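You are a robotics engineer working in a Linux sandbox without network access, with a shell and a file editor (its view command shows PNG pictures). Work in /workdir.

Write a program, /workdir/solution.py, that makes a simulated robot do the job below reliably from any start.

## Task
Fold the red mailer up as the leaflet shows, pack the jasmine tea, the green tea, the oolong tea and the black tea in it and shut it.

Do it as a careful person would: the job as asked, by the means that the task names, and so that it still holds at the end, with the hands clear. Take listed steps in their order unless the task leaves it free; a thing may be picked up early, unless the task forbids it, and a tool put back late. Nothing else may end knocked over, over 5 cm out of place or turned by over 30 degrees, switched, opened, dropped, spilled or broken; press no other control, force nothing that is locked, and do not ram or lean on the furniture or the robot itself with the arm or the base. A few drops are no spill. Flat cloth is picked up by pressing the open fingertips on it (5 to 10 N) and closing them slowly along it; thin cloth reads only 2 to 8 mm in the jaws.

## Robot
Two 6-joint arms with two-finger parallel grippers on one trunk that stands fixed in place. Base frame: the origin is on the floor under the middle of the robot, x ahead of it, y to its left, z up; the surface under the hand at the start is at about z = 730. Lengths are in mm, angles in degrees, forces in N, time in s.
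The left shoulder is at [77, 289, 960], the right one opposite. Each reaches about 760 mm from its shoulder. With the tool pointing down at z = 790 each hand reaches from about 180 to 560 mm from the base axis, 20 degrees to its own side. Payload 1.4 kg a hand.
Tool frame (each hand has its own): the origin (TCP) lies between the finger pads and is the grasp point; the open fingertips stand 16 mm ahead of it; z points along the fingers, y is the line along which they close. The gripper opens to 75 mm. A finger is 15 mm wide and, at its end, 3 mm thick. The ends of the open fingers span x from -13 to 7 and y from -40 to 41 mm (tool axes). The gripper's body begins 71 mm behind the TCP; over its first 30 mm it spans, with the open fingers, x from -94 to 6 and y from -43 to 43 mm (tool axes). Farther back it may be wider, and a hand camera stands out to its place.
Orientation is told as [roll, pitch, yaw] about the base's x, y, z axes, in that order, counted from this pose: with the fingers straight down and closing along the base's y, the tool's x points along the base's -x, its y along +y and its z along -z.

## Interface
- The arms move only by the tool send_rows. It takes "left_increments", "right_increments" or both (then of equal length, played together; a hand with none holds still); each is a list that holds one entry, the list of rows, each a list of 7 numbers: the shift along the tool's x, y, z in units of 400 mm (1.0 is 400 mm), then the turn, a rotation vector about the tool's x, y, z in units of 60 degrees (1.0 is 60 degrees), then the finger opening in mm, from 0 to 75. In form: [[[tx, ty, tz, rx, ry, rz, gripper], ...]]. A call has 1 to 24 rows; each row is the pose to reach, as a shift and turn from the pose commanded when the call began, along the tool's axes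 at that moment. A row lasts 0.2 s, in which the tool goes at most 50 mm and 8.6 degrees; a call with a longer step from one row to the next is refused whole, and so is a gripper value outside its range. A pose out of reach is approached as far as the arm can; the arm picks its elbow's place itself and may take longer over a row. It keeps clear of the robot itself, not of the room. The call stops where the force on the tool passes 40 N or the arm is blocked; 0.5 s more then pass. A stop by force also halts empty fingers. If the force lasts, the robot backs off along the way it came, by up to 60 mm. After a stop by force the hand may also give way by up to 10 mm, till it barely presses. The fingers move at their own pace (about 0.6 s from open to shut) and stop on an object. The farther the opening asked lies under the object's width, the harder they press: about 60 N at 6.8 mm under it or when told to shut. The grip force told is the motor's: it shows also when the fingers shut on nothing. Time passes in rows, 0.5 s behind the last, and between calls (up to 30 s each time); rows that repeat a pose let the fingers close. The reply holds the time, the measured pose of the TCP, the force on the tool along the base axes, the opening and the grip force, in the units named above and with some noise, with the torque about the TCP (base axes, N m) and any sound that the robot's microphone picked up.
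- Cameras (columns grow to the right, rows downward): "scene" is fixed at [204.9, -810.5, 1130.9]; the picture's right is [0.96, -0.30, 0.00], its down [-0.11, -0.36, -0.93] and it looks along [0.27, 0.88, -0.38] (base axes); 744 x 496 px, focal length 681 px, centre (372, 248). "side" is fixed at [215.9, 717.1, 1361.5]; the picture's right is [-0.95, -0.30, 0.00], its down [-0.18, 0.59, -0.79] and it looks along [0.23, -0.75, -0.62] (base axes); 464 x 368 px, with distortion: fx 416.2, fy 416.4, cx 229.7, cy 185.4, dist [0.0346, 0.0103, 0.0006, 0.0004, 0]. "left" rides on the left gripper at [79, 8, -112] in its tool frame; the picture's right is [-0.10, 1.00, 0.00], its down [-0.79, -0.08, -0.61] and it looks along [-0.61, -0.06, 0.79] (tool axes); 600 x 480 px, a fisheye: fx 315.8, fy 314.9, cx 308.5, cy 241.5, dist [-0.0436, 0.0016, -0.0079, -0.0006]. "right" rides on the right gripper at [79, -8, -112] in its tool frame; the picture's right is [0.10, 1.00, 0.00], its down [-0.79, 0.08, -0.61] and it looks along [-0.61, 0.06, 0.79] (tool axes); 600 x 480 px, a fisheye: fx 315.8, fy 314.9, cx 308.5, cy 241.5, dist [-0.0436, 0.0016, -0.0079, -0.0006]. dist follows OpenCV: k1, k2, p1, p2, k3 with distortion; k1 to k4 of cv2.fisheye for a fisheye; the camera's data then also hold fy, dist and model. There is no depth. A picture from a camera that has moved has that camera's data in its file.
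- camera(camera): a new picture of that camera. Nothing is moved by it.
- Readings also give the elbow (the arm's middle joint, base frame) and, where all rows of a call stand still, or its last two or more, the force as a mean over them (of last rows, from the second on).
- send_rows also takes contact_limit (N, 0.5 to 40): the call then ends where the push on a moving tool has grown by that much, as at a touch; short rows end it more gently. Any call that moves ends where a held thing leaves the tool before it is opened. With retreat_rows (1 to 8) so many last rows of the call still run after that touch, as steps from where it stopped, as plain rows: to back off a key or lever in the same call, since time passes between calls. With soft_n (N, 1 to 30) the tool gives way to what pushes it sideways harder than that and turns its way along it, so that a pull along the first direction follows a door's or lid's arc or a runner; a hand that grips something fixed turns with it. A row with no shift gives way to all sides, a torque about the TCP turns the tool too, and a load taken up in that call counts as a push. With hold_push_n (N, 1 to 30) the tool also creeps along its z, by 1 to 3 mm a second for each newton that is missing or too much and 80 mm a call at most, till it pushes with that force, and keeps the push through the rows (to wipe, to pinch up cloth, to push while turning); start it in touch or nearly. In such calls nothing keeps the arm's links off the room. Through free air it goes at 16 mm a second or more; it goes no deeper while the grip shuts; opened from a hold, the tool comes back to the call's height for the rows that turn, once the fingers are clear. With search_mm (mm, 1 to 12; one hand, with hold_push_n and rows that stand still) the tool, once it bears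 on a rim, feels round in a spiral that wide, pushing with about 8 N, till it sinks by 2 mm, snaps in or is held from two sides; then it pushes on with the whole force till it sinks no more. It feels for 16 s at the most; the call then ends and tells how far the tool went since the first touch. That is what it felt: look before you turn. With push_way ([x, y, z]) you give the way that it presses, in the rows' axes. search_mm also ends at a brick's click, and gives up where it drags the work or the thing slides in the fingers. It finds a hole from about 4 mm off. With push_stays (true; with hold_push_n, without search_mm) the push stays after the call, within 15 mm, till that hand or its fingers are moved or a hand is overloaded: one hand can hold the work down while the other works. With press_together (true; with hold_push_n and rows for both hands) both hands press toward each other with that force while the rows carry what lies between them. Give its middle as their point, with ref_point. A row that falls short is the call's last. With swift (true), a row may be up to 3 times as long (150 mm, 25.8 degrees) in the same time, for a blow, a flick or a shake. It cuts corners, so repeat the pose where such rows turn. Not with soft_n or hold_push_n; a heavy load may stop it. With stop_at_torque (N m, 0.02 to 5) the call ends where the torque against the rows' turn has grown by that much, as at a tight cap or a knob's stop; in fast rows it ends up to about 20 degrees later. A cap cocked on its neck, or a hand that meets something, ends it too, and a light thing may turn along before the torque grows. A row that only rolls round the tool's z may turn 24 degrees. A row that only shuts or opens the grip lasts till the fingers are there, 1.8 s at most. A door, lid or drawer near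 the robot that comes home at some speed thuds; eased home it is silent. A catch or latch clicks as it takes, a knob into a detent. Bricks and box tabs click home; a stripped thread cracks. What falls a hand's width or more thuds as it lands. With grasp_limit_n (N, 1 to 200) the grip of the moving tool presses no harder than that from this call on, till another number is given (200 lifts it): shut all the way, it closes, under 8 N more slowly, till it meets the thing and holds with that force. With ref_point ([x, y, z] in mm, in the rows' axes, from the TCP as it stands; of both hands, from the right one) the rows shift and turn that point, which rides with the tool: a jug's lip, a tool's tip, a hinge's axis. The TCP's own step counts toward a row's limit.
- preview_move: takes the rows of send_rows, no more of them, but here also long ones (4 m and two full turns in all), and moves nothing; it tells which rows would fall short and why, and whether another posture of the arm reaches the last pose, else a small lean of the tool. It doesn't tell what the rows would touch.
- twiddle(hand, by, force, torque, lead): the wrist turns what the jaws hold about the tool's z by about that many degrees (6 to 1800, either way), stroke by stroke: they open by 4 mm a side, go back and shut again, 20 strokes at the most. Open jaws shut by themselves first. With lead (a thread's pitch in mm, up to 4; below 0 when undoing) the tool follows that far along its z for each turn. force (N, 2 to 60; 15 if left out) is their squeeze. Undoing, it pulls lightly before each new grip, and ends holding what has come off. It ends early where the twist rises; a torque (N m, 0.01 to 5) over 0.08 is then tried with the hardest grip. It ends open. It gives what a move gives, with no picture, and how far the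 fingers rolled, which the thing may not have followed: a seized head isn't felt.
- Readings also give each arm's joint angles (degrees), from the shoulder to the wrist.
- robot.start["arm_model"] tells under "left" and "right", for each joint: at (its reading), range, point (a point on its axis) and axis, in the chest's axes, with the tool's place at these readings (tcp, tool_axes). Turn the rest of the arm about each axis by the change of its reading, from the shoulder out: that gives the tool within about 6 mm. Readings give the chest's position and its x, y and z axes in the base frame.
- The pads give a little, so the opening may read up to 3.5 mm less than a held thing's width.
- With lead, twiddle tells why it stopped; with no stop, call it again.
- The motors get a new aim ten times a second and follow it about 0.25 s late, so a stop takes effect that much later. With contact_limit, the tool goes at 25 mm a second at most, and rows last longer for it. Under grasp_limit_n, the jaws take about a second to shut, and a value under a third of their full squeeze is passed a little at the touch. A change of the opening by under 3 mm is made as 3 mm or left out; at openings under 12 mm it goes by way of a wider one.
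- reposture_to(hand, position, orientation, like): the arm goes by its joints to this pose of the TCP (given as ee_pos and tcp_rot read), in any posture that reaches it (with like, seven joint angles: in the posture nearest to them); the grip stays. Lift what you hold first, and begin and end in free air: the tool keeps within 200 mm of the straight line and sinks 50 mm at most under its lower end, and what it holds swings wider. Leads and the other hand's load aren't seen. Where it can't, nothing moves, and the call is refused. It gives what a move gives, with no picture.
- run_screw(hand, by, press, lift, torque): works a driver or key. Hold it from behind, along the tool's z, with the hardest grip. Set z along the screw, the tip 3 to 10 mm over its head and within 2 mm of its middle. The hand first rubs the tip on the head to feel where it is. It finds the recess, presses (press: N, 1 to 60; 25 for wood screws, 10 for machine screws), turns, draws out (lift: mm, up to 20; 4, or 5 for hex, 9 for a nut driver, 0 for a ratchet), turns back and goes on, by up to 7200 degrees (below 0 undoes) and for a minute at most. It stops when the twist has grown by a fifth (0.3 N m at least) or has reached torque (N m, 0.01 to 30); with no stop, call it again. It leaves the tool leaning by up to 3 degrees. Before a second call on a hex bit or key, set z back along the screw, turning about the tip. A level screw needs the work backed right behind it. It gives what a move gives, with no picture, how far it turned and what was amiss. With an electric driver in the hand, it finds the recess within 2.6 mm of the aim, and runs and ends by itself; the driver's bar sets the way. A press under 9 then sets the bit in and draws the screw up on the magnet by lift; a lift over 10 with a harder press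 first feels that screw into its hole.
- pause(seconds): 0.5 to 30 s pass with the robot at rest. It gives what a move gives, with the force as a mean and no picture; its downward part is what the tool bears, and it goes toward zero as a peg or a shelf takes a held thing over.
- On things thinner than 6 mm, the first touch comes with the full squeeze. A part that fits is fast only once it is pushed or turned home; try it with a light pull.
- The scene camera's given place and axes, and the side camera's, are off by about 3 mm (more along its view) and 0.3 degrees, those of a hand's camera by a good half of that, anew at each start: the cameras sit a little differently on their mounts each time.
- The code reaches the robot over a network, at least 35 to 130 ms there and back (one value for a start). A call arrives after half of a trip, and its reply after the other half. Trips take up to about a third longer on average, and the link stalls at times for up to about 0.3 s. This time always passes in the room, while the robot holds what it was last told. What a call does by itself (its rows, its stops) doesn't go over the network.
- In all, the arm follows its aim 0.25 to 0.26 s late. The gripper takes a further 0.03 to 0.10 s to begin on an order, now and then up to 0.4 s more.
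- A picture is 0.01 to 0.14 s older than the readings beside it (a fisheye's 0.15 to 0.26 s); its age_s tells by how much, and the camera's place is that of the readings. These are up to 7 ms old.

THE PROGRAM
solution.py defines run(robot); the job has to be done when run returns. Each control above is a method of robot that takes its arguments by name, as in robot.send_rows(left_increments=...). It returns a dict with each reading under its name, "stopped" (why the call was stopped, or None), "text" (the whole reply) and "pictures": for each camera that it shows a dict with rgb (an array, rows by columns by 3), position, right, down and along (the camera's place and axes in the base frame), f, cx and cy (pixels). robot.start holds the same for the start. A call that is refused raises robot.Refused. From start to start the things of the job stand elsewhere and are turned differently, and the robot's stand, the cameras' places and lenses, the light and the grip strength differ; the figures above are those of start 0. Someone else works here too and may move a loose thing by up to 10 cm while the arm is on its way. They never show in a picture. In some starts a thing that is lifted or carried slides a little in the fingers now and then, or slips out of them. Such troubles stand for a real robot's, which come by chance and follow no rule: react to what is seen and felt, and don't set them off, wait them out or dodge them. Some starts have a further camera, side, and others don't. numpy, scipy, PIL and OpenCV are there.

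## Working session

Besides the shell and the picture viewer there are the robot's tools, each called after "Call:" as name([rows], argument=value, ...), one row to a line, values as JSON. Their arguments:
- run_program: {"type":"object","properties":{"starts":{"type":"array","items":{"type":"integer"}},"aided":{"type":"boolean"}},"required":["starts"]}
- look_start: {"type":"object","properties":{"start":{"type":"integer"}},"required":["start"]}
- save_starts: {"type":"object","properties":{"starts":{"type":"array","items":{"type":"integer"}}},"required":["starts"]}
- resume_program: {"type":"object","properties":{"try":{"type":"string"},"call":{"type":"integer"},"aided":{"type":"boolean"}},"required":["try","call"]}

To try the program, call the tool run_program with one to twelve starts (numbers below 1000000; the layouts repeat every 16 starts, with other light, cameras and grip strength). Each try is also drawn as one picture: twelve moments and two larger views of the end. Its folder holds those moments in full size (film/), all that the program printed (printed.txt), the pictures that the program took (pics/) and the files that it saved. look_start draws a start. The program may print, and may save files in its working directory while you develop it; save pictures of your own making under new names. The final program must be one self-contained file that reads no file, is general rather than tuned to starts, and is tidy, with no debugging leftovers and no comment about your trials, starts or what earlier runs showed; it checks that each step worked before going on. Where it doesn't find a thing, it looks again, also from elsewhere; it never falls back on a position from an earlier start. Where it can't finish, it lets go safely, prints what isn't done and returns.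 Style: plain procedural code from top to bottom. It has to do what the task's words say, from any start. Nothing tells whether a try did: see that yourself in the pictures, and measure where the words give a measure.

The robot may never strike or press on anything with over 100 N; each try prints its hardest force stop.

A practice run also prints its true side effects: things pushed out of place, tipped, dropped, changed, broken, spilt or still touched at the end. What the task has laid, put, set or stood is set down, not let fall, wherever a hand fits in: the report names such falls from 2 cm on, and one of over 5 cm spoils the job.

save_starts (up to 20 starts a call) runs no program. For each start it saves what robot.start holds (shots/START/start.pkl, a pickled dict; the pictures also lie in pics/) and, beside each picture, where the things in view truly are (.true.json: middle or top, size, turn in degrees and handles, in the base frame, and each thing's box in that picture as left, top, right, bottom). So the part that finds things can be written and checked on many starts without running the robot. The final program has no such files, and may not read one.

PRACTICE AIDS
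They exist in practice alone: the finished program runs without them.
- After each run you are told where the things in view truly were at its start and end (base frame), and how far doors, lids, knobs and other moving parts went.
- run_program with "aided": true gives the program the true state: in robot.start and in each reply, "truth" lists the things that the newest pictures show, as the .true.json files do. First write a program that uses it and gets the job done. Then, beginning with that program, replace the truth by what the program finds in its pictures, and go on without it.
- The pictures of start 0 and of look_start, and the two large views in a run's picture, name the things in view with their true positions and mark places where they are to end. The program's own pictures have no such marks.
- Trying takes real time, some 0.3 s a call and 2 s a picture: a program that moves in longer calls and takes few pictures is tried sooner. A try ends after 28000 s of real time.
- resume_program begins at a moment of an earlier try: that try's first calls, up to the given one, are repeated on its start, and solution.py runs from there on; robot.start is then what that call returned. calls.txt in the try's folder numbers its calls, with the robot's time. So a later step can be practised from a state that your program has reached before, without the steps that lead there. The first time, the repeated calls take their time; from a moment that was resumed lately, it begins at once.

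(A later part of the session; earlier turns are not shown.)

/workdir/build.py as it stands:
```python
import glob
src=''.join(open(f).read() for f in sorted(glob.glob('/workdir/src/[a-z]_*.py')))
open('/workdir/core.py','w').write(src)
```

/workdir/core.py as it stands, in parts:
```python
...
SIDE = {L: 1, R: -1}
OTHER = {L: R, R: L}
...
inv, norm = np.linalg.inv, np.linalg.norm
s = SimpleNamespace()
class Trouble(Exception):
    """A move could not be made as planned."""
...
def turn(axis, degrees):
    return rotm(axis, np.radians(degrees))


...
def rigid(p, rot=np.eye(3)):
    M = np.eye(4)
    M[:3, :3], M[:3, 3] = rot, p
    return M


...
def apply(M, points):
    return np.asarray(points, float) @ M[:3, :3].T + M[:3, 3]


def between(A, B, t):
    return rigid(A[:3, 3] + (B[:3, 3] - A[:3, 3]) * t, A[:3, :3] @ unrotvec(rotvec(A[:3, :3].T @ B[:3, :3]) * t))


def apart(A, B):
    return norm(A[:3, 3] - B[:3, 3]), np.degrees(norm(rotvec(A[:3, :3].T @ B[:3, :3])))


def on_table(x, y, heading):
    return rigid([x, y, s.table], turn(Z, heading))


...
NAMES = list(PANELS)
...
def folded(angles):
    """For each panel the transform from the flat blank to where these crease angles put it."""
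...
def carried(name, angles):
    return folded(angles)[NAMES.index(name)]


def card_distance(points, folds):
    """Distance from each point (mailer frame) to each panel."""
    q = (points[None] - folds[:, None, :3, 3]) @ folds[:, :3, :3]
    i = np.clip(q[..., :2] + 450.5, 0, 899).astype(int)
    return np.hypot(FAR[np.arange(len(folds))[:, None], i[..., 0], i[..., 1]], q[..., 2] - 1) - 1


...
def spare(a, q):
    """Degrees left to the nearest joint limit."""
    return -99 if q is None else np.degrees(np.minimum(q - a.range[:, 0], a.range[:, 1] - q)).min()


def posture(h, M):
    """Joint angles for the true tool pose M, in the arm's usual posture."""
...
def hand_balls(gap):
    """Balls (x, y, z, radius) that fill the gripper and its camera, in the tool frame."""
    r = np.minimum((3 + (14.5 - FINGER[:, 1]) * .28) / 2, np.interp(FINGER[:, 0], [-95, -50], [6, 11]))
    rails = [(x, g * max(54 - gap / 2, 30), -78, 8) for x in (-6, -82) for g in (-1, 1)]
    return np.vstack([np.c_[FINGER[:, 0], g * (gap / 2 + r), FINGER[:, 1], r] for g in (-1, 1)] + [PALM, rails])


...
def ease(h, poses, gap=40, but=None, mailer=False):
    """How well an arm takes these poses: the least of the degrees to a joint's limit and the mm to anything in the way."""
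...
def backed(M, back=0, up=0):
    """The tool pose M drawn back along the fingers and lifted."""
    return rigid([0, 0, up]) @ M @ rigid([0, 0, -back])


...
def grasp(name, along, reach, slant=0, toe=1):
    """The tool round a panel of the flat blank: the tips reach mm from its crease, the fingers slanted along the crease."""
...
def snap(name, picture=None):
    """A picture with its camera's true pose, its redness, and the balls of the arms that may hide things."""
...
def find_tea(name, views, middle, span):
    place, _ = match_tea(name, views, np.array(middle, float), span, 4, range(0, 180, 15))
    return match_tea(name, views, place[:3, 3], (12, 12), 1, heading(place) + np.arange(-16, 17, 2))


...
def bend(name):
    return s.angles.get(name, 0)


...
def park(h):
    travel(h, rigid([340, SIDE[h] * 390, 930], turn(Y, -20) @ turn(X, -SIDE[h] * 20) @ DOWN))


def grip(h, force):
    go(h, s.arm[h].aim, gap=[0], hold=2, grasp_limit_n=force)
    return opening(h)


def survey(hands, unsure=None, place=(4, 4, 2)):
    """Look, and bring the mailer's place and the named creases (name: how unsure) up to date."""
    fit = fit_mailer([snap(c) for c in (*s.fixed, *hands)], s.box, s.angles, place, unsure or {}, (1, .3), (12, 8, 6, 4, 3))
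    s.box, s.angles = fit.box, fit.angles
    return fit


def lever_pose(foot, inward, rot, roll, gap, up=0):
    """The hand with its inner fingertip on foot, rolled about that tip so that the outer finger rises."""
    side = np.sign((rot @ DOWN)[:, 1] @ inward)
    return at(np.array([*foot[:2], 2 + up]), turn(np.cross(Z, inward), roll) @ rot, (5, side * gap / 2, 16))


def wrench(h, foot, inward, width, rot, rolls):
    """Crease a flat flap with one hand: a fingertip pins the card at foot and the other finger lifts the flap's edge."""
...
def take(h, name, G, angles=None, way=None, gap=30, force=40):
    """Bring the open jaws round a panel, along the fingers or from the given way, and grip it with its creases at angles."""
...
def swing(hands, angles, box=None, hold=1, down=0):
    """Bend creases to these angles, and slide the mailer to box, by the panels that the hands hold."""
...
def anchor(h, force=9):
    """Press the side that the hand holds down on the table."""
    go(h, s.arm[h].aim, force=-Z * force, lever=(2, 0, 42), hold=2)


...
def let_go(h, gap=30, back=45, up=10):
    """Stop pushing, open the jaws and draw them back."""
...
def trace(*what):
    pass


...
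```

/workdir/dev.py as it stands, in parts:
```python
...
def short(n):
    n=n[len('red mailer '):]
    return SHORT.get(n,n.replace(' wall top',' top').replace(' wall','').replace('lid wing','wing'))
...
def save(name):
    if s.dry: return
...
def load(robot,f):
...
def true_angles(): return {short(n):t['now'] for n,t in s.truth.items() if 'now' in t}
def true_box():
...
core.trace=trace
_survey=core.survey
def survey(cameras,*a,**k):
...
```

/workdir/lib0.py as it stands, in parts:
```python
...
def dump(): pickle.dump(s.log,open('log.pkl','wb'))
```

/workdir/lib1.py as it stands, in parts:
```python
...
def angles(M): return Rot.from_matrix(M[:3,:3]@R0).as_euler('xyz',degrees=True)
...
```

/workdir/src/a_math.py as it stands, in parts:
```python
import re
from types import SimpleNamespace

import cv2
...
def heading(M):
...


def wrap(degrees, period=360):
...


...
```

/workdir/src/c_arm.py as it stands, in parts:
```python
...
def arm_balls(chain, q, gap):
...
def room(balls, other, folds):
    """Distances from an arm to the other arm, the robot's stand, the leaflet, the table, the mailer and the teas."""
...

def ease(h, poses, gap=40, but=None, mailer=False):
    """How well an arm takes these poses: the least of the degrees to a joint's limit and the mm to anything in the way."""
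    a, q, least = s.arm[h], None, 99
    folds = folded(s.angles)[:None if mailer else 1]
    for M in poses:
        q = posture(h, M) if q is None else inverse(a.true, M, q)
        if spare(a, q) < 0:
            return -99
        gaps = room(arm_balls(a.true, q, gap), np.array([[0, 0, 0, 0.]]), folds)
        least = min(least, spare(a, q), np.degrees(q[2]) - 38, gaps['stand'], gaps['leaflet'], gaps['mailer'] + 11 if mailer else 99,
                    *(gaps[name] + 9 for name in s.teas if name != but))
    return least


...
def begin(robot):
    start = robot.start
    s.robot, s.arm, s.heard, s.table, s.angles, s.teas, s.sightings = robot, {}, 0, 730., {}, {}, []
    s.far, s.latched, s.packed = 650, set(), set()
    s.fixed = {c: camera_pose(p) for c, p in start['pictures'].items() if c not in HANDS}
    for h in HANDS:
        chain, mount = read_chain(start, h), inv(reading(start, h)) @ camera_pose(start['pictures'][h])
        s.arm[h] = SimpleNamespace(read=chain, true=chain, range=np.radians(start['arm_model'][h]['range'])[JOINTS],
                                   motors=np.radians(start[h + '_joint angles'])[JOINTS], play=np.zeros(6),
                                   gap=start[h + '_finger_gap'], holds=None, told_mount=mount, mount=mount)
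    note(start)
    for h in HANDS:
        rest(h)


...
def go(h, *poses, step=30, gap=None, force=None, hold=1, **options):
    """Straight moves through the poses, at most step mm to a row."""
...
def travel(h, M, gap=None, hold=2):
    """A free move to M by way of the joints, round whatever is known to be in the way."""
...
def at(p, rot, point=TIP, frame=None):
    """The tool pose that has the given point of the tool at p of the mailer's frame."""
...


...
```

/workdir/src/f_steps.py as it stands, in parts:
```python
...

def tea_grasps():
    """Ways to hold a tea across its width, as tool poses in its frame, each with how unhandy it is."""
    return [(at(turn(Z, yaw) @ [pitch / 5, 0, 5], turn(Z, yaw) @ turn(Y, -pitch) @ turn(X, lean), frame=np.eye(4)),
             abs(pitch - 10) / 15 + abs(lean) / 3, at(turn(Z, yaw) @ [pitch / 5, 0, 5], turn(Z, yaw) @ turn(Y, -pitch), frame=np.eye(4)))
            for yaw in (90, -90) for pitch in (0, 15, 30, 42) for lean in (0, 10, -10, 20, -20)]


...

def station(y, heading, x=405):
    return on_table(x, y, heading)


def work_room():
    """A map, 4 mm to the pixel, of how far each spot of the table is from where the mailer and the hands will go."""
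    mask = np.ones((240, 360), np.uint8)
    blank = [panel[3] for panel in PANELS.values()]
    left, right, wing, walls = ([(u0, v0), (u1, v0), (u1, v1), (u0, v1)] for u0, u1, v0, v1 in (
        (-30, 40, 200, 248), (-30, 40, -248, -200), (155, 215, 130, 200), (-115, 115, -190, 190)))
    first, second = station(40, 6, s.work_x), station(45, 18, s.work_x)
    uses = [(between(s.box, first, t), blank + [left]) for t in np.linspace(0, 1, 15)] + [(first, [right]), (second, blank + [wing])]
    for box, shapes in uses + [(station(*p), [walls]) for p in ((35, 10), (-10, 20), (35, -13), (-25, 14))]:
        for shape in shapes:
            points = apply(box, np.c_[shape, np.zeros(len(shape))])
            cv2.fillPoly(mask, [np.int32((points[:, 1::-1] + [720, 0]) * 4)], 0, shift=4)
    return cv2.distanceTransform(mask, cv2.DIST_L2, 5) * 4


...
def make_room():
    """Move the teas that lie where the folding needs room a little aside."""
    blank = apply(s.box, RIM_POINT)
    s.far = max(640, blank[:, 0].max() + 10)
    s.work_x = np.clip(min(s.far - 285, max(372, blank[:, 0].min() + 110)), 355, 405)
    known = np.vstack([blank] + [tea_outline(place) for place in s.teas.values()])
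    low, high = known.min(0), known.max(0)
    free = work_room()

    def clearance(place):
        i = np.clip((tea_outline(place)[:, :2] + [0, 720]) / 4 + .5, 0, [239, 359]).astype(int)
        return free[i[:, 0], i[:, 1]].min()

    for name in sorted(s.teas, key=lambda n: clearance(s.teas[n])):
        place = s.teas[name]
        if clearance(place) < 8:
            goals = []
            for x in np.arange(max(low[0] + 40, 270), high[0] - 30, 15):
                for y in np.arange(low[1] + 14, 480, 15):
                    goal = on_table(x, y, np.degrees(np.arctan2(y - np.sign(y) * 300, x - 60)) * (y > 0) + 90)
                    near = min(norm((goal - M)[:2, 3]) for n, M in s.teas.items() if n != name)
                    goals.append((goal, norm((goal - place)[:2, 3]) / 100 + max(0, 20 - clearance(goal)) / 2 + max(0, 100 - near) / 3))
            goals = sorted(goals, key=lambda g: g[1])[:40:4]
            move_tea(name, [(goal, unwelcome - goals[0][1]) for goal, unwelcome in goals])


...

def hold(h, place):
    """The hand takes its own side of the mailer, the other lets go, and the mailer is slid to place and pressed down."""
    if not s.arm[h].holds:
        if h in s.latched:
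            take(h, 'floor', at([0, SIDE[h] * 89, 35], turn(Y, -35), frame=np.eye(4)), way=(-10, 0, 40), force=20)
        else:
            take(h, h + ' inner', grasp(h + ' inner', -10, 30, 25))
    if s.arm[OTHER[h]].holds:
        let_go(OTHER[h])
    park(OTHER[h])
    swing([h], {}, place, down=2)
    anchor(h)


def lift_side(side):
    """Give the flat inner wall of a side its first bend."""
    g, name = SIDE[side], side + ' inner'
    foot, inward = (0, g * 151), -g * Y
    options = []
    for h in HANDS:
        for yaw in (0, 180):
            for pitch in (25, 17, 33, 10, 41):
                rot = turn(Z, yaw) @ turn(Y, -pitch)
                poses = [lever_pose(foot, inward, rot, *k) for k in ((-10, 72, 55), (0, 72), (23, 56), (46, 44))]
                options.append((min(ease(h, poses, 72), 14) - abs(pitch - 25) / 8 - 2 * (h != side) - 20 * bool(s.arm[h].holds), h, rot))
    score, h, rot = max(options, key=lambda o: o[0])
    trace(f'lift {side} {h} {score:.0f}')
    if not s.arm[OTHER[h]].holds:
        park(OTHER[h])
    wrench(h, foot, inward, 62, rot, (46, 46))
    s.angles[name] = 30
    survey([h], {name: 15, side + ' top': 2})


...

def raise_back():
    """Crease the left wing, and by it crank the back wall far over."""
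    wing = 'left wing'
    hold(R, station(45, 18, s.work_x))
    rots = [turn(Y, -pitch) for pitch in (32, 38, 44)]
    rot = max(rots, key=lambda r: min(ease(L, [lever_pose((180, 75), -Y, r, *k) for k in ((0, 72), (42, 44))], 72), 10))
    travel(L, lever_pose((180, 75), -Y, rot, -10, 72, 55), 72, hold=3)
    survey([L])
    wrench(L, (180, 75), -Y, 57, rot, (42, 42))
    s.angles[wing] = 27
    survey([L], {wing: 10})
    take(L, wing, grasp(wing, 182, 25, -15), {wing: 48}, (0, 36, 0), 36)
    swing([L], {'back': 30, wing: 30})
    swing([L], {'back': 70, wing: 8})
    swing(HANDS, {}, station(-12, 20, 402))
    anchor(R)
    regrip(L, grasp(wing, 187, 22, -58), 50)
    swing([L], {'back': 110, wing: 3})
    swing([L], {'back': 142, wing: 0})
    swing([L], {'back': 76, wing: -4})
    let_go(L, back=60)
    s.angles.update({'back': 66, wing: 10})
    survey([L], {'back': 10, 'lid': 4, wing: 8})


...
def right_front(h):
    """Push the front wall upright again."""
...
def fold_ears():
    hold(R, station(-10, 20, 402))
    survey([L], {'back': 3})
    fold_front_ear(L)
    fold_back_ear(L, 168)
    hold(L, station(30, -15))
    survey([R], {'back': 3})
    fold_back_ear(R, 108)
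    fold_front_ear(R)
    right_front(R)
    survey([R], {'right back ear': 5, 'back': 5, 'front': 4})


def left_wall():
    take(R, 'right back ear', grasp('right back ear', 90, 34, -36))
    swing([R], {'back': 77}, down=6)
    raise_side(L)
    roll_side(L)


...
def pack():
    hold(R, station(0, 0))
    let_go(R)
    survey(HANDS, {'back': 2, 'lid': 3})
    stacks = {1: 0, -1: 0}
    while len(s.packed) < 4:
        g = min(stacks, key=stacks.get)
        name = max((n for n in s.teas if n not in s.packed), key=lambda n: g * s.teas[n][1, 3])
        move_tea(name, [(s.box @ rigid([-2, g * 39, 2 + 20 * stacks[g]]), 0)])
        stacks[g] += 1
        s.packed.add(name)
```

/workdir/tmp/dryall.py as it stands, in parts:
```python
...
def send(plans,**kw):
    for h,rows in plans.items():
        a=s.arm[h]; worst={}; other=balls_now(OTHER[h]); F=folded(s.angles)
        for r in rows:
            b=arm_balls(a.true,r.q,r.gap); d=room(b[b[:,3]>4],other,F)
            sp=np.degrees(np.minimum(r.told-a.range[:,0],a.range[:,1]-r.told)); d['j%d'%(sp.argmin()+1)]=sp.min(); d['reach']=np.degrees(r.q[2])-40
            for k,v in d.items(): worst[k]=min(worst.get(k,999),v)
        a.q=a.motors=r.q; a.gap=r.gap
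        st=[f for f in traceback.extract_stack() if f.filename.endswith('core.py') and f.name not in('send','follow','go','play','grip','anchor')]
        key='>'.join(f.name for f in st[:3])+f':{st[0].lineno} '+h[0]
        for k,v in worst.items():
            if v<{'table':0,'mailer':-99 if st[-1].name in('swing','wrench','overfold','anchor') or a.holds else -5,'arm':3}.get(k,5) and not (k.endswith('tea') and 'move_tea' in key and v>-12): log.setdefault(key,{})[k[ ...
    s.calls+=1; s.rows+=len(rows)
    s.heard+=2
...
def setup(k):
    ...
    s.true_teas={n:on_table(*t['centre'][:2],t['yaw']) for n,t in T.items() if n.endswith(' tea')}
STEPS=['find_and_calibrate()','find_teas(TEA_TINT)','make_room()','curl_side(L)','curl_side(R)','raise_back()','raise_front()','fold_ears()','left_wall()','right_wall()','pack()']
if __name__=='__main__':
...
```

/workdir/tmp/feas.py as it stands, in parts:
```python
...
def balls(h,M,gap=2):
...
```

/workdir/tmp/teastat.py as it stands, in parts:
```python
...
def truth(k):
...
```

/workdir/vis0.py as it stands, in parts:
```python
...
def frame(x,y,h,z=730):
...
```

```bash
cd /workdir && python - <<'EOF'
p='/workdir/src/f_steps.py'; t=open(p).read()
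t=t.replace("""    s.work_x = np.clip(min(s.far - 285, max(372, blank[:, 0].min() + 110)), 355, 405)
""","""    s.work_x = np.clip(s.far - 285, 355, 372)
    teas, s.teas = s.teas, {}
    s.first = max(HANDS, key=lambda side: min(plan_lift(side)[0], plan_drag(side, station(40, 6, s.work_x))[0] / 4) + 3 * SIDE[side])
    s.teas = teas
""")
t=t.replace("blank + [left]) for t in np.linspace(0, 1, 15)] + [(first, [right]),","blank + [left if s.first == L else right]) for t in np.linspace(0, 1, 15)] + [(first, [left, right]),")
t=t.replace("""    if not s.arm[h].holds:
        if h in s.latched:""","""    other = s.arm[OTHER[h]]
    if not s.arm[h].holds:
        if other.holds and other.holds[0].endswith('inner'):
            swing([OTHER[h]], {}, place, down=2)
            anchor(OTHER[h])
            survey([h])
        if h in s.latched:""").replace("    if s.arm[OTHER[h]].holds:\n        let_go","    if other.holds:\n        let_go")
a=t.index('def lift_side'); b=t.index('def raise_back')
t=t[:a]+'''def plan_lift(side):
    """The hand and attitude that serve best to give the flat inner wall of a side its first bend."""
    g, options = SIDE[side], []
    for h in HANDS:
        for yaw in (0, 180):
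            for pitch in (25, 17, 33, 10, 41):
                rot = turn(Z, yaw) @ turn(Y, -pitch)
                poses = [lever_pose((0, g * 151), -g * Y, rot, *k) for k in ((-10, 72, 55), (0, 72), (23, 56), (46, 44))]
                options.append((min(ease(h, poses, 72), 14) - abs(pitch - 25) / 8 - 2 * (h != side), h, rot))
    return max(options, key=lambda o: o[0])


def plan_drag(side, goal):
    """The hand and grasp that bring the mailer farthest toward goal by a side's inner wall, and how far that is."""
    g, name = SIDE[side], side + ' inner'
    taken, upright = (carried(name, {name: angle}) for angle in (max(48, bend(name)), 80))
    curled = carried(name, {name: 80, side + ' top': 55})
    grasps = [(h, grasp(name, 0, 27, slant * toe, toe), abs(slant - 22) / 8 + 3 * (h != side))
              for h in HANDS for toe in (1, -1) for slant in (25, 12, 38, 0)]

    def taking(h, G, t):
        return ease(h, [backed(between(s.box, goal, t) @ rigid([0, g * 36, 0]) @ taken @ G, up=20)])

    options = []
    for h, G, unhandy in grasps:
        least, way = taking(h, G, 0), 0
        for t in np.linspace(0, 1, 11):
            here = min(least, ease(h, [between(s.box, goal, t) @ upright @ G], 5))
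            if here < 6:
                break
            least, way = here, t
        last = way == 1 and h == side and ease(h, [goal @ curled @ G], 5)
        options.append((way * 30 + min(least, 14) + np.clip(last, 0, 14) - unhandy, h, G, way, last > 4))
    score, h, G, way, last = max(options, key=lambda o: o[0])
    while not last and way > .15 and max(taking(k, K, way) for k, K, _ in grasps if K is not G) < 8:
        way -= .1
    return score, h, G, way, last


def free_hand(h):
    if s.arm[h].holds:
        let_go(h)
    if not s.arm[OTHER[h]].holds:
        park(OTHER[h])


def curl_side(side):
    """Bend the inner wall of a side up, bring the mailer to the middle by it and crease it well."""
    g, name = SIDE[side], side + ' inner'
    goal = station(40, 6, s.work_x)
    if bend(name) < 20:
        score, h, rot = plan_lift(side)
        trace(f'lift {side} {h} {score:.0f}')
        free_hand(h)
        wrench(h, (0, g * 151), -g * Y, 62, rot, (46, 46))
        s.angles[name] = 30
        survey([h], {name: 15, side + ' top': 2})
    for _ in range(4):
        score, h, G, way, last = plan_drag(side, goal)
        trace(f'take {side} {h} {score:.0f} {way:.1f}')
        free_hand(h)
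        take(h, name, G, {name: max(48, bend(name))}, (0, g * 36, 0), 36)
        if s.arm[OTHER[h]].holds:
            let_go(OTHER[h])
            park(OTHER[h])
        swing([h], {name: 80})
        swing([h], {}, between(s.box, goal, way))
        if last:
            swing([h], {side + ' top': 55})
            swing([h], {name: 56, side + ' top': 0})
            survey([OTHER[h]], {name: 4}, (8, 8, 4))
            return
        swing([h], {name: 55})
        let_go(h)
        s.angles[name] = 38
        survey([h], {name: 15}, (8, 8, 4))
    raise Trouble('the mailer could not be brought to the middle')


'''+t[b:]
t=t.replace("hold(R, station(-10, 20, 402))","hold(R, station(-10, 20, 400))").replace("hold(L, station(30, -15))","hold(L, station(10, -20, 400))")
t=t.replace("""    right_front(R)
    survey([R], {'right back ear': 5, 'back': 5, 'front': 4})
""","""    right_front(R)
""").replace("""def left_wall():
""","""def left_wall():
    hold(L, station(38, -12, 408))
    survey([R], {'right back ear': 5, 'back': 5, 'front': 4})
""").replace("""        let_go(OTHER[h])
    park(OTHER[h])
    swing([h], {}, place, down=2)""","""        let_go(OTHER[h])
    if apart(s.box, place)[0] > 12 or apart(s.box, place)[1] > 4:
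        park(OTHER[h])
        swing([h], {}, place, down=2)""")
open(p,'w').write(t)
p='/workdir/tmp/dryall.py'; t=open(p).read()
t=t.replace("'curl_side(L)','curl_side(R)'","'curl_side(s.first)','curl_side(OTHER[s.first])'").replace(".get(k,5) and",".get(k,8 if k[0]=='j' else 5) and")
open(p,'w').write(t)
EOF
python build.py; cd tmp; export OMP_NUM_THREADS=1; (python dryall.py 6 7 11 2 4 5 > d1.txt 2>&1 & python dryall.py 11 13 14 > d2.txt 2>&1; wait); cat d1.txt d2.txt
```

```text
== 7 84 calls 603 rows 5s x 372 plan green 14 right|lift left left 14|take left left 32 0.1|take left right 25 0.1|take left left -1 0.0|take left left -1 0.0|ERR the mailer could not be brought to the middle [('curl_side', 1279)]
     curl_side>take>travel:1264 l {'stand': -2}
     curl_side>take:1264 l {'stand': -13}
== 11 133 calls 887 rows 4s x 367 plan jasmine 13 left|plan oolong 14 left|lift right right 14|take right right 58 1.0|lift left left 14|take left left 58 1.0
     raise_back>hold>swing:1285 l {'stand': -19}
     raise_back>hold:1285 l {'stand': -19, 'j3': 8}
     raise_back>hold>let_go:1285 l {'stand': -22, 'j3': 6}
     raise_back>travel:1288 l {'stand': 4}
     raise_back>take:1293 l {'jasmi': 5}
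== 2 126 calls 872 rows 5s x 372 plan jasmine 10 left|plan oolong 14 left|lift left right 12|take left left 57 1.0|lift right right 14|take right right 58 1.0
     raise_back>take:1293 l {'jasmi': 7, 'reach': 5}
== 4 124 calls 818 rows 4s x 355 plan jasmine 14 left|plan oolong 14 left|lift left left 12|take left left 57 1.0|lift right right 14|take right right 58 1.0
== 5 126 calls 861 rows 6s x 372 plan green 12 left|plan black 13 right|lift left left 14|take left left 58 1.0|lift right right 14|take right right 58 1.0
     raise_back>take:1293 l {'reach': 5}
== 13 291 calls 2015 rows 12s x 372 plan jasmine 0 left|plan black 14 right|lift left left 14|take left left 58 1.0|lift right right 14|take right right 58 1.0|plan oolong -4 left|ERR no free way for the left hand [('pack', 1445), ('move_tea', 1119), ('travel', 534)]
     make_room>move_tea:1178 l {'reach': 4}
     raise_back>take:1293 l {'jasmi': 8, 'reach': 5}
     fold_ears>fold_back_ear>sweep:1411 l {'j4': 8}
     fold_ears>hold>let_go:1412 r {'stand': -8}
     fold_ears>fold_back_ear>sweep:1414 r {'j4': 7, 'black': -3}
     left_wall>roll_side:1425 l {'maile': -14}
     right_wall>roll_side:1434 r {'maile': -14}
== 14 289 calls 1994 rows 11s x 355 plan jasmine 13 left|plan oolong 14 left|lift left left 14|take left left 57 1.0|lift right right 14|take right right 58 1.0|plan jasmine -4 left|ERR no free way for the left hand [('pack', 1445), ('move_tea', 1119), ('travel', 534)]
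     raise_back>take:1293 l {'oolon': 3}
     fold_ears>fold_back_ear>sweep:1411 l {'j4': 8}
     fold_ears>hold>let_go:1412 r {'stand': -8}
     fold_ears>fold_back_ear>sweep:1414 r {'j4': 7}
     left_wall>roll_side:1425 l {'maile': -14}
     right_wall>roll_side:1434 r {'maile': -14}
```

```bash
cd /workdir/tmp && cat > t7.py <<'EOF'
from dryall import *
setup(7); s.far=720; s.box=s.true_box
name='left inner'
for h in HANDS:
  for toe in (1,-1):
    for slant in (25,12,0):
        G=grasp(name,0,27,slant*toe,toe); o=''
        for x,y,hd in ((512,68,125),(505,65,110),(500,60,95),(495,55,80),(490,50,65),(470,45,50),(440,40,35),(400,40,20)):
            B=on_table(x,y,hd)
            o+='%4.0f/%-4.0f'%(ease(h,[B@carried(name,{name:80})@G],5),ease(h,[backed(B@rigid([0,36,0])@carried(name,{name:48})@G,up=20)]))
        print(h[0],toe,slant,o)
EOF
python t7.py
```

```text
l 1 25  -99/-99  -99/-99  -99/-99  -99/-99   12/-2    35/-99   34/-15   23/-9  
l 1 12  -99/-99  -99/-99  -99/-99  -99/-99   21/-7    43/-10   41/-5    41/8   
l 1 0  -99/-99  -99/-99  -99/-99    5/-99   28/2     47/5     50/15    53/32  
l -1 25   65/23    57/14    48/6     43/-4    30/1      6/-99  -99/-99  -99/-99 
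l -1 12   45/22    63/6     60/8     50/-1    38/2     16/2    -99/-99  -99/-99 
l -1 0   20/7     44/10    55/9     59/-0    44/3     24/-99    2/-99  -99/-99 
r 1 25   29/21    53/14    66/0     62/4     48/-2    32/-99   10/-99  -99/-99 
r 1 12   35/22    57/12    57/6     43/2     22/-7   -14/-99  -99/-99  -99/-99 
r 1 0   41/26    54/11    41/3     19/4    -99/-99  -99/-99  -99/-99  -99/-99 
r -1 25   16/12   -99/-99  -99/-99  -99/-99  -99/-99  -99/-99  -99/-99  -99/-99 
r -1 12   23/22   -99/-99  -99/-99  -99/-99  -99/-99  -99/-99  -99/-99  -99/-99 
r -1 0   29/22     6/1    -99/-99  -99/-99  -99/-99  -99/-99  -99/-99  -99/-99 
```

```bash
cd /workdir && python - <<'EOF'
p='/workdir/src/f_steps.py'; t=open(p).read()
a=t.index('def plan_drag'); b=t.index('def raise_back')
t=t[:a]+'''def dragged(goal, t):
    """The mailer's place part way to goal; a wide turn is made mostly before it comes near the robot."""
    shifted = between(s.box, goal, t ** 2 if apart(s.box, goal)[1] > 75 else t)
    return rigid(shifted[:3, 3], between(s.box, goal, t)[:3, :3])


def plan_drag(side, goal):
    """The hand and grasp that bring the mailer farthest toward goal by a side's inner wall, and how far that is."""
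    g, name = SIDE[side], side + ' inner'
    grasps = [(h, grasp(name, 0, 27, slant * toe, toe), abs(slant - 22) / 8 + 3 * (h != side))
              for h in HANDS for toe in (1, -1) for slant in (25, 12, 38, 0)]

    def holding(h, G, t, angle, gap=5):
        M = dragged(goal, t) @ carried(name, {name: angle}) @ G
        return ease(h, [M] if gap == 5 else [backed(rigid(dragged(goal, t)[:3, 1] * g * 36 * (angle < 50)) @ M, 40 * (angle > 50), 20)], gap)

    options = []
    for h, G, unhandy in grasps:
        least, way = holding(h, G, 0, 48 if bend(name) < 45 else 68, 36), 0
        for t in np.linspace(0, 1, 11):
            here = min(least, holding(h, G, t, 80))
            if here < 6:
                break
            least, way = here, t
        curl = max((min(holding(h, G, t, 135), 14), t) for t in (0, way))
        options.append((way * 30 + min(least, 14) + max(curl[0], 0) * (side not in s.curled) - unhandy, h, G, way, curl))
    score, h, G, way, curl = max(options, key=lambda o: o[0])
    if way < 1:
        way = max((sum(holding(k, K, t, 68, 36) > 8 for k, K, _ in grasps if holding(k, K, min(t + .3, 1), 80) > 6) > 1, t)
                  for t in np.arange(0, way + .01, .1))[1]
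    return score, h, G, way, None if curl[0] < 5 or side in s.curled else min(curl[1], way)


def free_hand(h):
    if s.arm[h].holds:
        let_go(h)
    if not s.arm[OTHER[h]].holds:
        park(OTHER[h])


def curl_side(side):
    """Bend the inner wall of a side up, bring the mailer to the middle by it and crease it well."""
    g, name = SIDE[side], side + ' inner'
    goal = station(40, 6, s.work_x)
    if bend(name) < 20:
        score, h, rot = plan_lift(side)
        trace(f'lift {side} {h} {score:.0f}')
        free_hand(h)
        wrench(h, (0, g * 151), -g * Y, 62, rot, (46, 46))
        s.angles[name] = 30
        survey([h], {name: 15, side + ' top': 2})
    for _ in range(4):
        score, h, G, way, curl = plan_drag(side, goal)
        trace(f'take {side} {h} {score:.0f} {way:.1f} {curl}')
        free_hand(h)
        if bend(name) < 45:
            take(h, name, G, {name: 48}, (0, g * 36, 0), 36)
        else:
            take(h, name, G, {name: bend(name) + 10}, gap=40)
        if s.arm[OTHER[h]].holds:
            let_go(OTHER[h])
            park(OTHER[h])
        swing([h], {name: 80}, hold=0)
        for t, place in [(t, dragged(goal, t)) for t in np.linspace(0, way, int(apart(s.box, goal)[1] / 30) + 2)]:
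            if t:
                swing([h], {}, place)
            if curl is not None and t >= curl:
                swing([h], {side + ' top': 55})
                swing([h], {side + ' top': 0}, hold=0)
                s.curled.add(side)
                curl = None
        swing([h], {name: 58})
        if way < 1 or h != side:
            let_go(h)
            s.angles[name] = 58 if side in s.curled else 38
        survey(HANDS, {name: 10}, (8, 8, 4))
        if way == 1 and side in s.curled:
            return
    raise Trouble('the mailer could not be brought to the middle')


'''+t[b:]
a=t.index('def hold(h'); b=t.index('def plan_lift')
t=t[:a]+'''def hold(h, place):
    """The hand takes its own side of the mailer, the other lets go, and the mailer is slid to place and pressed down."""
    other = OTHER[h]

    def slide(k, goal):
        if max(np.divide(apart(s.box, goal), (12, 4))) > 1:
            if not s.arm[OTHER[k]].holds:
                park(OTHER[k])
            swing([k], {}, goal, down=2)

    if not s.arm[h].holds:
        if h in s.latched:
            name, G = 'floor', at([0, SIDE[h] * 89, 35], turn(Y, -35), frame=np.eye(4))
        else:
            name, G = h + ' inner', grasp(h + ' inner', -10, 30, 25)
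        if s.arm[other].holds and s.arm[other].holds[0].endswith('inner'):
            grips = {h: (name, G), other: s.arm[other].holds}
            slide(other, max((between(s.box, place, t) for t in (0, .25, .5, .75, 1)), key=lambda box: min(
                10, *(ease(k, [backed(box @ carried(n, s.angles) @ K, 40, 15)]) for k, (n, K) in grips.items()))))
            anchor(other)
        travel(h, backed(s.box @ carried(name, s.angles) @ G, 40, 15), 30, hold=3)
        survey([h], {} if h in s.latched else {name: 6})
        take(h, name, G, force=20 if h in s.latched else 40)
    if s.arm[other].holds:
        let_go(other)
    slide(h, place)
    anchor(h)


'''+t[b:]
t=t.replace("uses = [(between(s.box, first, t),","uses = [(dragged(first, t),")
open(p,'w').write(t)
p='/workdir/src/c_arm.py'; t=open(p).read()
t=t.replace("s.far, s.latched, s.packed = 650, set(), set()","s.far, s.curled, s.latched, s.packed = 650, set(), set(), set()")
t=t.replace("""        gaps = room(arm_balls(a.true, q, gap), np.array([[0, 0, 0, 0.]]), folds)
""","""        balls = arm_balls(a.true, q, gap)
        gaps = room(balls[balls[:, 3] > 3], np.zeros((1, 4)), folds)
""").replace("gaps['mailer'] + 11 if mailer","gaps['mailer'] + 9 if mailer")
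open(p,'w').write(t)
EOF
python build.py; cd tmp; export OMP_NUM_THREADS=1; (python dryall.py 6 7 11 2 4 > d1.txt 2>&1 & python dryall.py 11 14 > d2.txt 2>&1; wait); cat d1.txt d2.txt
```

```text
== 7 58 calls 473 rows 5s x 372 plan green 14 right|lift left left 14|take left right 47 0.8 0.8|ERR the right hand cannot reach that far [('curl_side', 1296), ('swing', 998), ('plan', 436)]
== 11 136 calls 900 rows 5s x 367 plan jasmine 13 left|plan oolong 14 left|lift right right 14|take right right 58 1.0 1.0|lift left left 14|take left left 58 1.0 1.0
     raise_back>take:1317 l {'jasmi': 5}
== 2 128 calls 870 rows 5s x 372 plan jasmine 10 left|plan oolong 14 left|lift left right 12|take left left 57 1.0 1.0|lift right right 14|take right right 58 1.0 1.0
     raise_back>take:1317 l {'jasmi': 7, 'reach': 5}
== 4 126 calls 816 rows 5s x 355 plan jasmine 14 left|plan oolong 14 left|lift left left 12|take left left 57 1.0 1.0|lift right right 14|take right right 58 1.0 1.0
== 14 290 calls 1975 rows 11s x 355 plan jasmine 13 left|plan oolong 14 left|lift left left 14|take left left 57 1.0 1.0|lift right right 14|take right right 58 1.0 1.0|plan jasmine -6 left|ERR the jasmine is out of reach [('pack', 1469), ('move_tea', 1101)]
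     raise_back>take:1317 l {'oolon': 3}
     fold_ears>fold_back_ear>sweep:1435 l {'j4': 8}
     fold_ears>fold_back_ear>sweep:1438 r {'j4': 7}
     left_wall>roll_side:1449 l {'maile': -14}
     right_wall>roll_side:1458 r {'maile': -14}
```

```bash
cd /workdir && python - <<'EOF'
p='/workdir/src/f_steps.py'; t=open(p).read()
t=t.replace("""        way = max((sum(holding(k, K, t, 68, 36) > 8 for k, K, _ in grasps if holding(k, K, min(t + .3, 1), 80) > 6) > 1, t)
                  for t in np.arange(0, way + .01, .1))[1]
    return score, h, G, way, None if curl[0] < 5 or side in s.curled else min(curl[1], way)
""","""        way = max((min(10, holding(h, G, t, 58, 30), max(min(holding(k, K, t, 68, 36), holding(k, K, min(t + .3, 1), 80))
                                                         for k, K, _ in grasps)), t) for t in np.arange(0, way + .01, .1))[1]
    curl = max((min(holding(h, G, t, 135), 14), t) for t in (0, way))
    return score, h, G, way, None if curl[0] < 5 or side in s.curled else curl[1]
""").replace("""        curl = max((min(holding(h, G, t, 135), 14), t) for t in (0, way))
        options.append((way * 30 + min(least, 14) + max(curl[0], 0) * (side not in s.curled) - unhandy, h, G, way, curl))
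    score, h, G, way, curl = max""","""        curl = 0 if side in s.curled else np.clip(max(holding(h, G, t, 135) for t in (0, way)), 0, 14)
        options.append((way * 30 + min(least, 14) + curl - unhandy, h, G, way))
    score, h, G, way = max""")
open(p,'w').write(t)
EOF
python build.py; cd tmp; python dryall.py 6 7; cat > t8.py <<'EOF'
from dryall import *
setup(14); s.far=720; s.box=station(0,0); s.angles={'front':90,'back':90,'left wing':10}
for h in HANDS: s.angles.update({h+' outer': 90, h + ' top': 85, h + ' inner': 95, h + ' front ear': 90, h + ' back ear': 90})
for u in (-2,-6):
 for pitch in (0,15,30,42):
  for lean in (0,5):
    M=s.box@at([u,39-pitch/5,7],turn(Z,-90)@turn(Y,-pitch)@turn(X,lean),frame=np.eye(4))
    q=posture(L,M); b=arm_balls(s.arm[L].true,q,58); b=b[b[:,3]>3]
    D=card_distance(apply(inv(s.box),b[:,:3]),folded(s.angles))-b[:,3]
    print(u,pitch,lean,round(spare(s.arm[L],q)),{NAMES[k]:(round(D[k].min()),int(D[k].argmin())) for k in range(17) if D[k].min()<6})
print(hand_balls(58)[hand_balls(58)[:,3]>3][[15,16,17,18]])
EOF
python t8.py
```

```text
== 7 133 calls 902 rows 8s x 372 plan green 14 right|lift left left 14|take left right 47 0.5 0.5|take left left 43 1.0 None|lift right right 14|take right right 58 1.0 1.0
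     raise_back>take:1318 l {'reach': 5}
-2 0 0 39 {'lid': (-8, 59), 'tuck': (-18, 59)}
-2 0 5 47 {'front': (1, 11), 'tuck': (-1, 59)}
-2 15 0 56 {'lid': (5, 59), 'tuck': (-21, 59)}
-2 15 5 63 {'front': (1, 9), 'tuck': (-3, 59)}
-2 30 0 63 {'front': (5, 12), 'lid': (5, 59), 'tuck': (-22, 59)}
-2 30 5 65 {'front': (-2, 12), 'tuck': (-4, 59)}
-2 42 0 52 {'front': (3, 12), 'lid': (-1, 59), 'tuck': (-15, 59), 'left front ear': (5, 12), 'left back ear': (5, 29), 'left top': (2, 29), 'left inner': (2, 29), 'left wing': (3, 59)}
-2 42 5 55 {'front': (-3, 12), 'tuck': (-1, 59), 'left back ear': (4, 29), 'left outer': (5, 43), 'left top': (0, 29), 'left inner': (0, 29)}
-6 0 0 40 {'front': (2, 11), 'lid': (-5, 59), 'tuck': (-14, 59)}
-6 0 5 47 {'front': (-3, 11), 'tuck': (3, 59)}
-6 15 0 56 {'front': (2, 9), 'tuck': (-16, 59)}
-6 15 5 64 {'front': (-3, 9), 'tuck': (1, 59)}
-6 30 0 63 {'front': (1, 12), 'tuck': (-18, 59)}
-6 30 5 64 {'front': (-5, 12), 'tuck': (0, 59)}
-6 42 0 52 {'front': (-1, 12), 'lid': (0, 59), 'tuck': (-12, 59), 'left front ear': (5, 12), 'left back ear': (5, 29), 'left top': (2, 29), 'left inner': (2, 29), 'left wing': (4, 59)}
-6 42 5 55 {'front': (-7, 12), 'tuck': (3, 59), 'left back ear': (4, 29), 'left outer': (5, 43), 'left top': (0, 29), 'left inner': (0, 29)}
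[[-75. -37. -48.   8.]
 [-95. -35. -51.   6.]
 [  4.  33.  -5.   4.]
 [ -8.  33.  -5.   4.]]
```

```bash
cd /workdir/tmp; cat > t8.py <<'EOF'
from dryall import *
setup(14); s.far=720; s.box=station(0,0); s.angles={'front':90,'back':90,'left wing':10}
for h in HANDS: s.angles.update({h+' outer': 90, h + ' top': 85, h + ' inner': 95, h + ' front ear': 90, h + ' back ear': 90})
for u in (-5,0,5):
 for pitch in (30,35,40):
  for z in (7,27):
    M=s.box@at([u,33,z],turn(Y,-pitch),frame=np.eye(4))
    q=posture(L,M); b=arm_balls(s.arm[L].true,q,56); b=b[b[:,3]>3]
    D=card_distance(apply(inv(s.box),b[:,:3]),folded(s.angles))-b[:,3]
    print(u,pitch,z,round(spare(s.arm[L],q)),{NAMES[k]:(round(D[k].min()),int(D[k].argmin())) for k in range(1,17) if D[k].min()<12 and 'ear' not in NAMES[k] and 'top' not in NAMES[k] and 'outer' not in NAMES[k]})
EOF
python t8.py
```

```text
-5 30 7 65 {'front': (11, 29), 'lid': (4, 16), 'left inner': (4, 29), 'left wing': (11, 33)}
-5 30 27 66 {'lid': (3, 33), 'left inner': (10, 23), 'left wing': (11, 33)}
-5 35 7 60 {'front': (5, 29), 'left inner': (3, 29)}
-5 35 27 61 {'left inner': (10, 23)}
-5 40 7 56 {'front': (0, 29), 'left inner': (3, 29)}
-5 40 27 57 {'front': (10, 26), 'left inner': (9, 26)}
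0 30 7 66 {'lid': (-1, 16), 'left inner': (4, 29), 'left wing': (9, 33)}
0 30 27 67 {'lid': (-2, 33), 'left inner': (10, 23), 'left wing': (9, 33)}
0 35 7 61 {'front': (10, 29), 'lid': (8, 33), 'left inner': (3, 29)}
0 35 27 62 {'lid': (8, 33), 'left inner': (10, 23)}
0 40 7 57 {'front': (4, 29), 'left inner': (3, 29)}
0 40 27 57 {'left inner': (9, 26)}
5 30 7 67 {'lid': (-6, 33), 'left inner': (4, 29), 'left wing': (8, 33)}
5 30 27 68 {'lid': (-7, 33), 'left inner': (10, 23), 'left wing': (8, 33)}
5 35 7 62 {'lid': (3, 33), 'left inner': (3, 29), 'left wing': (11, 33)}
5 35 27 63 {'lid': (3, 33), 'left inner': (10, 23), 'left wing': (11, 33)}
5 40 7 58 {'front': (9, 29), 'left inner': (3, 29)}
5 40 27 58 {'left inner': (9, 26)}
```

```bash
cd /workdir && python - <<'EOF'
p='/workdir/src/f_steps.py'; t=open(p).read()
a=t.index('def tea_grasps'); b=t.index('def station')
t=t[:a]+'''def tea_grasp(yaw, pitch, lean=0):
    """The tool across a tea's width, in the tea's frame."""
    return at([0, 0, 5], turn(Z, yaw) @ turn(Y, -pitch) @ turn(X, lean), frame=np.eye(4))


def plan_tea(name, goals, pitches):
    """The hand, grasp and goal that serve best to move a tea; goals are (place, how unwelcome)."""
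    place, best = s.teas[name], (-99,)
    for h, yaw, pitch, lean in product(HANDS, (90, -90), pitches, (0, 10, -10, 20, -20)):
        unhandy = abs(pitch - pitches[0]) / 15 + abs(lean) / 3 + 2 * (SIDE[h] * place[1, 3] < 0)
        if 14 - unhandy > best[0]:
            G, level = tea_grasp(yaw, pitch, lean), tea_grasp(yaw, pitch)
            pick = min(ease(h, [place @ G, backed(place @ G, 35, 25)], 72, name), 14)
            for goal, unwelcome in goals:
                if pick - unhandy - unwelcome > best[0]:
                    goal = goal @ rigid(0, turn(Z, -yaw))
                    score = min(pick, ease(h, [goal @ level, backed(goal @ level, 30)], 56, name)) - unhandy - unwelcome
                    best = max(best, (score, h, G, level, goal), key=lambda b: b[0])
    trace(f'plan {name} {best[0]:.0f} {best[1:2]}')
    return best


def move_tea(name, goals, pitches=(15, 0, 30, 42), height=35):
    """Pick a tea up and set it down on the best of the goals, whose x axes give the way of its long side."""
    for _ in range(4):
        score, *choice = plan_tea(name, goals, pitches)
        if score < -6:
            raise Trouble(f'the {name} is out of reach')
        h, G, level, goal = choice
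        park(OTHER[h])
        travel(h, backed(s.teas[name] @ G, 35, 25), 72, hold=3)
        place, quality = find_tea(name, [snap(h)], s.teas[name][:3, 3], (130, 130))
        place = place @ rigid(0, turn(Z, 180 * (abs(wrap(heading(place) - heading(s.teas[name]))) > 90)))
        moved, s.teas[name] = apart(place, s.teas[name]), place
        trace(f'close {name} {place[:2, 3]} {heading(place):.0f} {quality:.2f} {moved[0]:.0f}')
        if moved[0] < 20 and moved[1] < 15:
            break
    a = s.arm[h]
    go(h, backed(place @ G, 30, 5), place @ G, step=10, hold=2)
    if not 38 < grip(h, 10) < 52:
        raise Trouble(f'the {h} hand has missed the {name}')
    trace('tea', h)
    del s.teas[name]
    a.holds = name, level
    go(h, backed(a.aim, up=40), step=15)
    M = goal @ level
    travel(h, backed(M, height / 3, height), hold=3)
    trace('above', h)
    go(h, backed(M, 3, height / 3), backed(M, up=8), step=10, hold=1)
    go(h, backed(M, up=-1), step=3, hold=2)
    trace('down', h)
    a.holds, s.teas[name] = None, goal
    go(h, a.aim, gap=[54], hold=0)
    go(h, backed(a.aim, 6, height / 2), backed(a.aim, height / 3, height), step=15, hold=1)


'''+t[b:]
t=t.replace("goal = on_table(x, y, np.degrees(np.arctan2(y - np.sign(y) * 300, x - 60)) * (y > 0) + 90)","goal = on_table(x, y, np.degrees(np.arctan2(y - 300, x - 60)) * (y > 0))")
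t=t.replace("max(0, 20 - clearance(goal)) / 2","max(0, 20 - clearance(goal @ rigid(0, turn(Z, 90)))) / 2")
t=t.replace("move_tea(name, [(s.box @ rigid([-2, g * 39, 2 + 20 * stacks[g]]), 0)])","move_tea(name, [(s.box @ rigid([1, g * 31, 2 + 20 * stacks[g]]), 0)], [36], 66 - 16 * stacks[g])")
t=t.replace("(155, 215, 130, 200)","(150, 225, 130, 215)")
open(p,'w').write(t)
p='/workdir/src/a_math.py'; t=open(p).read()
t=t.replace("import re\n","import re\nfrom itertools import product\n")
open(p,'w').write(t)
p='/workdir/src/c_arm.py'; t=open(p).read()
t=t.replace("def ease(h, poses, gap=40, but=None, mailer=False):","def ease(h, poses, gap=40, but=None):").replace("""    folds = folded(s.angles)[:None if mailer else 1]
""","").replace("""        balls = arm_balls(a.true, q, gap)
        gaps = room(balls[balls[:, 3] > 3], np.zeros((1, 4)), folds)
""","""        gaps = room(arm_balls(a.true, q, gap), np.zeros((1, 4)), np.eye(4)[None])
""").replace(" gaps['mailer'] + 9 if mailer else 99,","")
open(p,'w').write(t)
p='/workdir/dev.py'; t=open(p).read()
t=t[:t.index('_survey=core.survey')]+'''_fit=core.fit_mailer
def fit_mailer(views,box,angles,place_sd,angle_sd,*a):
    fit=_fit(views,box,angles,place_sd,angle_sd,*a)
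    if len(s.sightings)>6 and place_sd[0]>1 and 'red mailer' in s.truth:
        T=true_angles(); fresh={short(n) for n,t in s.truth.items() if 'now' in t and t['call']>s.n-len(views)}
        if s.__dict__.get('keep',1): pickle.dump(dict(views=[(v.name,v.picture,v.camera,v.balls) for v in views],box=box,angles=dict(angles),sd=angle_sd,T=T,fresh=fresh,tbox=true_box(),table=s.table),open('sv%03d.pkl'%s.n,'wb'))
        D=inv(true_box())@fit.box
        print('  sv',s.n,'off',D[:2,3].round(),'%.1f'%heading(D),'moved %.0f %.0f'%apart(box,fit.box),'q %.2f n %d'%(fit.quality,fit.count),' '.join('%s %.0f/%.0f%s'%(''.join(w[0] for w in n.split()) if ' ' in n else n,fit.angles.get(n,0),T.get(n,np.nan),'' if n in fresh else '?') for n in angle_sd))
    return fit
core.fit_mailer=fit_mailer
def steps(robot,names,start=None):
    if start: load(robot,start)
    else: begin(robot)
    for i,n in enumerate(names):
        print('##',n,'call',s.n,'t',s.reply.get('clock')); exec(n,core.__dict__); save('c%d'%s.n)
'''
open(p,'w').write(t)
EOF
python build.py; cd tmp; export OMP_NUM_THREADS=1; (python dryall.py 11 0 1 2 3 4 5 6 7 > d1.txt 2>&1 & python dryall.py 11 8 9 10 11 12 13 14 15 > d2.txt 2>&1; wait); cat d1.txt d2.txt | grep -v "roll_side.*maile': -14\|fold_back_ear.*{'j4': [78]}" | sed 's/lift [a-z]* [a-z]* 14|//g; s/take [a-z]* [a-z]* 5[78] 1.0 1.0//g; s/plan //g' | tr -d "()',"
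```

```text
== 0 320 calls 2253 rows 13s x 372 jasmine 14 left|green 13 right|oolong 13 left|||oolong 14 left|black 12 right|jasmine -22 left|ERR the jasmine is out of reach [pack 1468 move_tea 1099]
     raise_back>take:1316 l {reach: 5}
     fold_ears>fold_back_ear>sweep:1437 r {j4: 7 black: -5}
== 1 291 calls 1981 rows 11s x 355 green 14 right|oolong 14 left|||jasmine 1 left|ERR the left hand cannot take that pose [pack 1468 move_tea 1102 travel 493]
     fold_ears>fold_back_ear>sweep:1437 r {j4: 7 black: -8}
== 2 331 calls 2393 rows 15s x 372 jasmine 10 left|oolong 14 left|lift left right 12|||oolong 14 left|green 12 right|jasmine 14 left|black 12 right
     raise_back>take:1316 l {jasmi: 4 reach: 5}
== 3 320 calls 2283 rows 14s x 372 oolong 13 left|||oolong 14 left|black 12 right|jasmine 14 left|green 12 right
     raise_back>take:1316 l {reach: 5}
     fold_ears>fold_back_ear>sweep:1437 r {j4: 7 black: -5}
== 4 329 calls 2335 rows 13s x 355 jasmine 14 left|oolong 14 left|lift left left 12|||jasmine 14 left|green 12 right|oolong 14 left|black 12 right
     fold_ears>fold_back_ear>sweep:1437 r {j4: 7 black: 0}
== 5 331 calls 2380 rows 15s x 372 green 10 left|black 13 right|||jasmine 13 left|black 12 right|green 14 left|oolong 12 left
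     raise_back>take:1316 l {reach: 5}
     pack>move_tea>travel:1468 l {reach: -3}
== 6 320 calls 2283 rows 14s x 372 jasmine 14 left|||jasmine 14 left|green 12 right|oolong 14 left|black 12 right
     raise_back>take:1316 l {reach: 5}
== 7 336 calls 2436 rows 17s x 372 green 14 right|take left right 47 0.5 0.5|take left left 43 1.0 None||oolong 14 left|green 12 right|jasmine 14 left|black 12 right
     raise_back>take:1316 l {reach: 5}
     fold_ears>fold_back_ear>sweep:1437 r {j4: 7 green: -4}
== 8 302 calls 2093 rows 12s x 355 jasmine 14 left|green 13 right|||jasmine 14 left|green -22 right|ERR the green is out of reach [pack 1468 move_tea 1099]
     find_and_calibrate>park>travel:1040 l {j4: 8}
     fold_ears>fold_back_ear>sweep:1437 r {j4: 7 black: -3}
== 9 329 calls 2368 rows 14s x 372 jasmine 13 left|oolong 14 left|||jasmine 14 left|green 12 right|oolong 4 left|black 12 right
     raise_back>take:1316 l {reach: 5}
     pack>move_tea>travel:1468 r {j4: 5}
== 10 320 calls 2290 rows 14s x 372 oolong 14 left|||jasmine 14 left|green 12 right|oolong 14 left|black 12 right
     raise_back>take:1316 l {reach: 5}
     fold_ears>fold_back_ear>sweep:1437 r {j4: 7 black: -7}
== 11 319 calls 2242 rows 12s x 367 jasmine 14 left|oolong 14 left|||jasmine 14 left|green 12 right|oolong -22 left|ERR the oolong is out of reach [pack 1468 move_tea 1099]
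== 12 322 calls 2330 rows 13s x 372 jasmine 14 left|lift left right 12|||jasmine 14 left|green 12 right|oolong 14 left|black 12 right
     raise_back>take:1316 l {oolon: 4 reach: 5}
== 13 340 calls 2437 rows 15s x 372 jasmine 0 left|black 14 right|oolong 14 left|||oolong 14 left|green 12 right|jasmine 14 left|black 12 right
     make_room>move_tea:1177 l {reach: 4}
     raise_back>take:1316 l {jasmi: 8 reach: 5}
     fold_ears>fold_back_ear>sweep:1437 r {j4: 7 black: -3}
== 14 330 calls 2375 rows 14s x 355 jasmine 14 left|oolong 14 left|||jasmine 14 left|green 5 right|oolong 14 left|black 12 right
== 15 331 calls 2332 rows 14s x 355 jasmine 14 left|oolong 13 left|green 14 right|||oolong 14 left|green 12 right|jasmine 7 left|black -13 right|ERR the black is out of reach [pack 1468 move_tea 1099]
```

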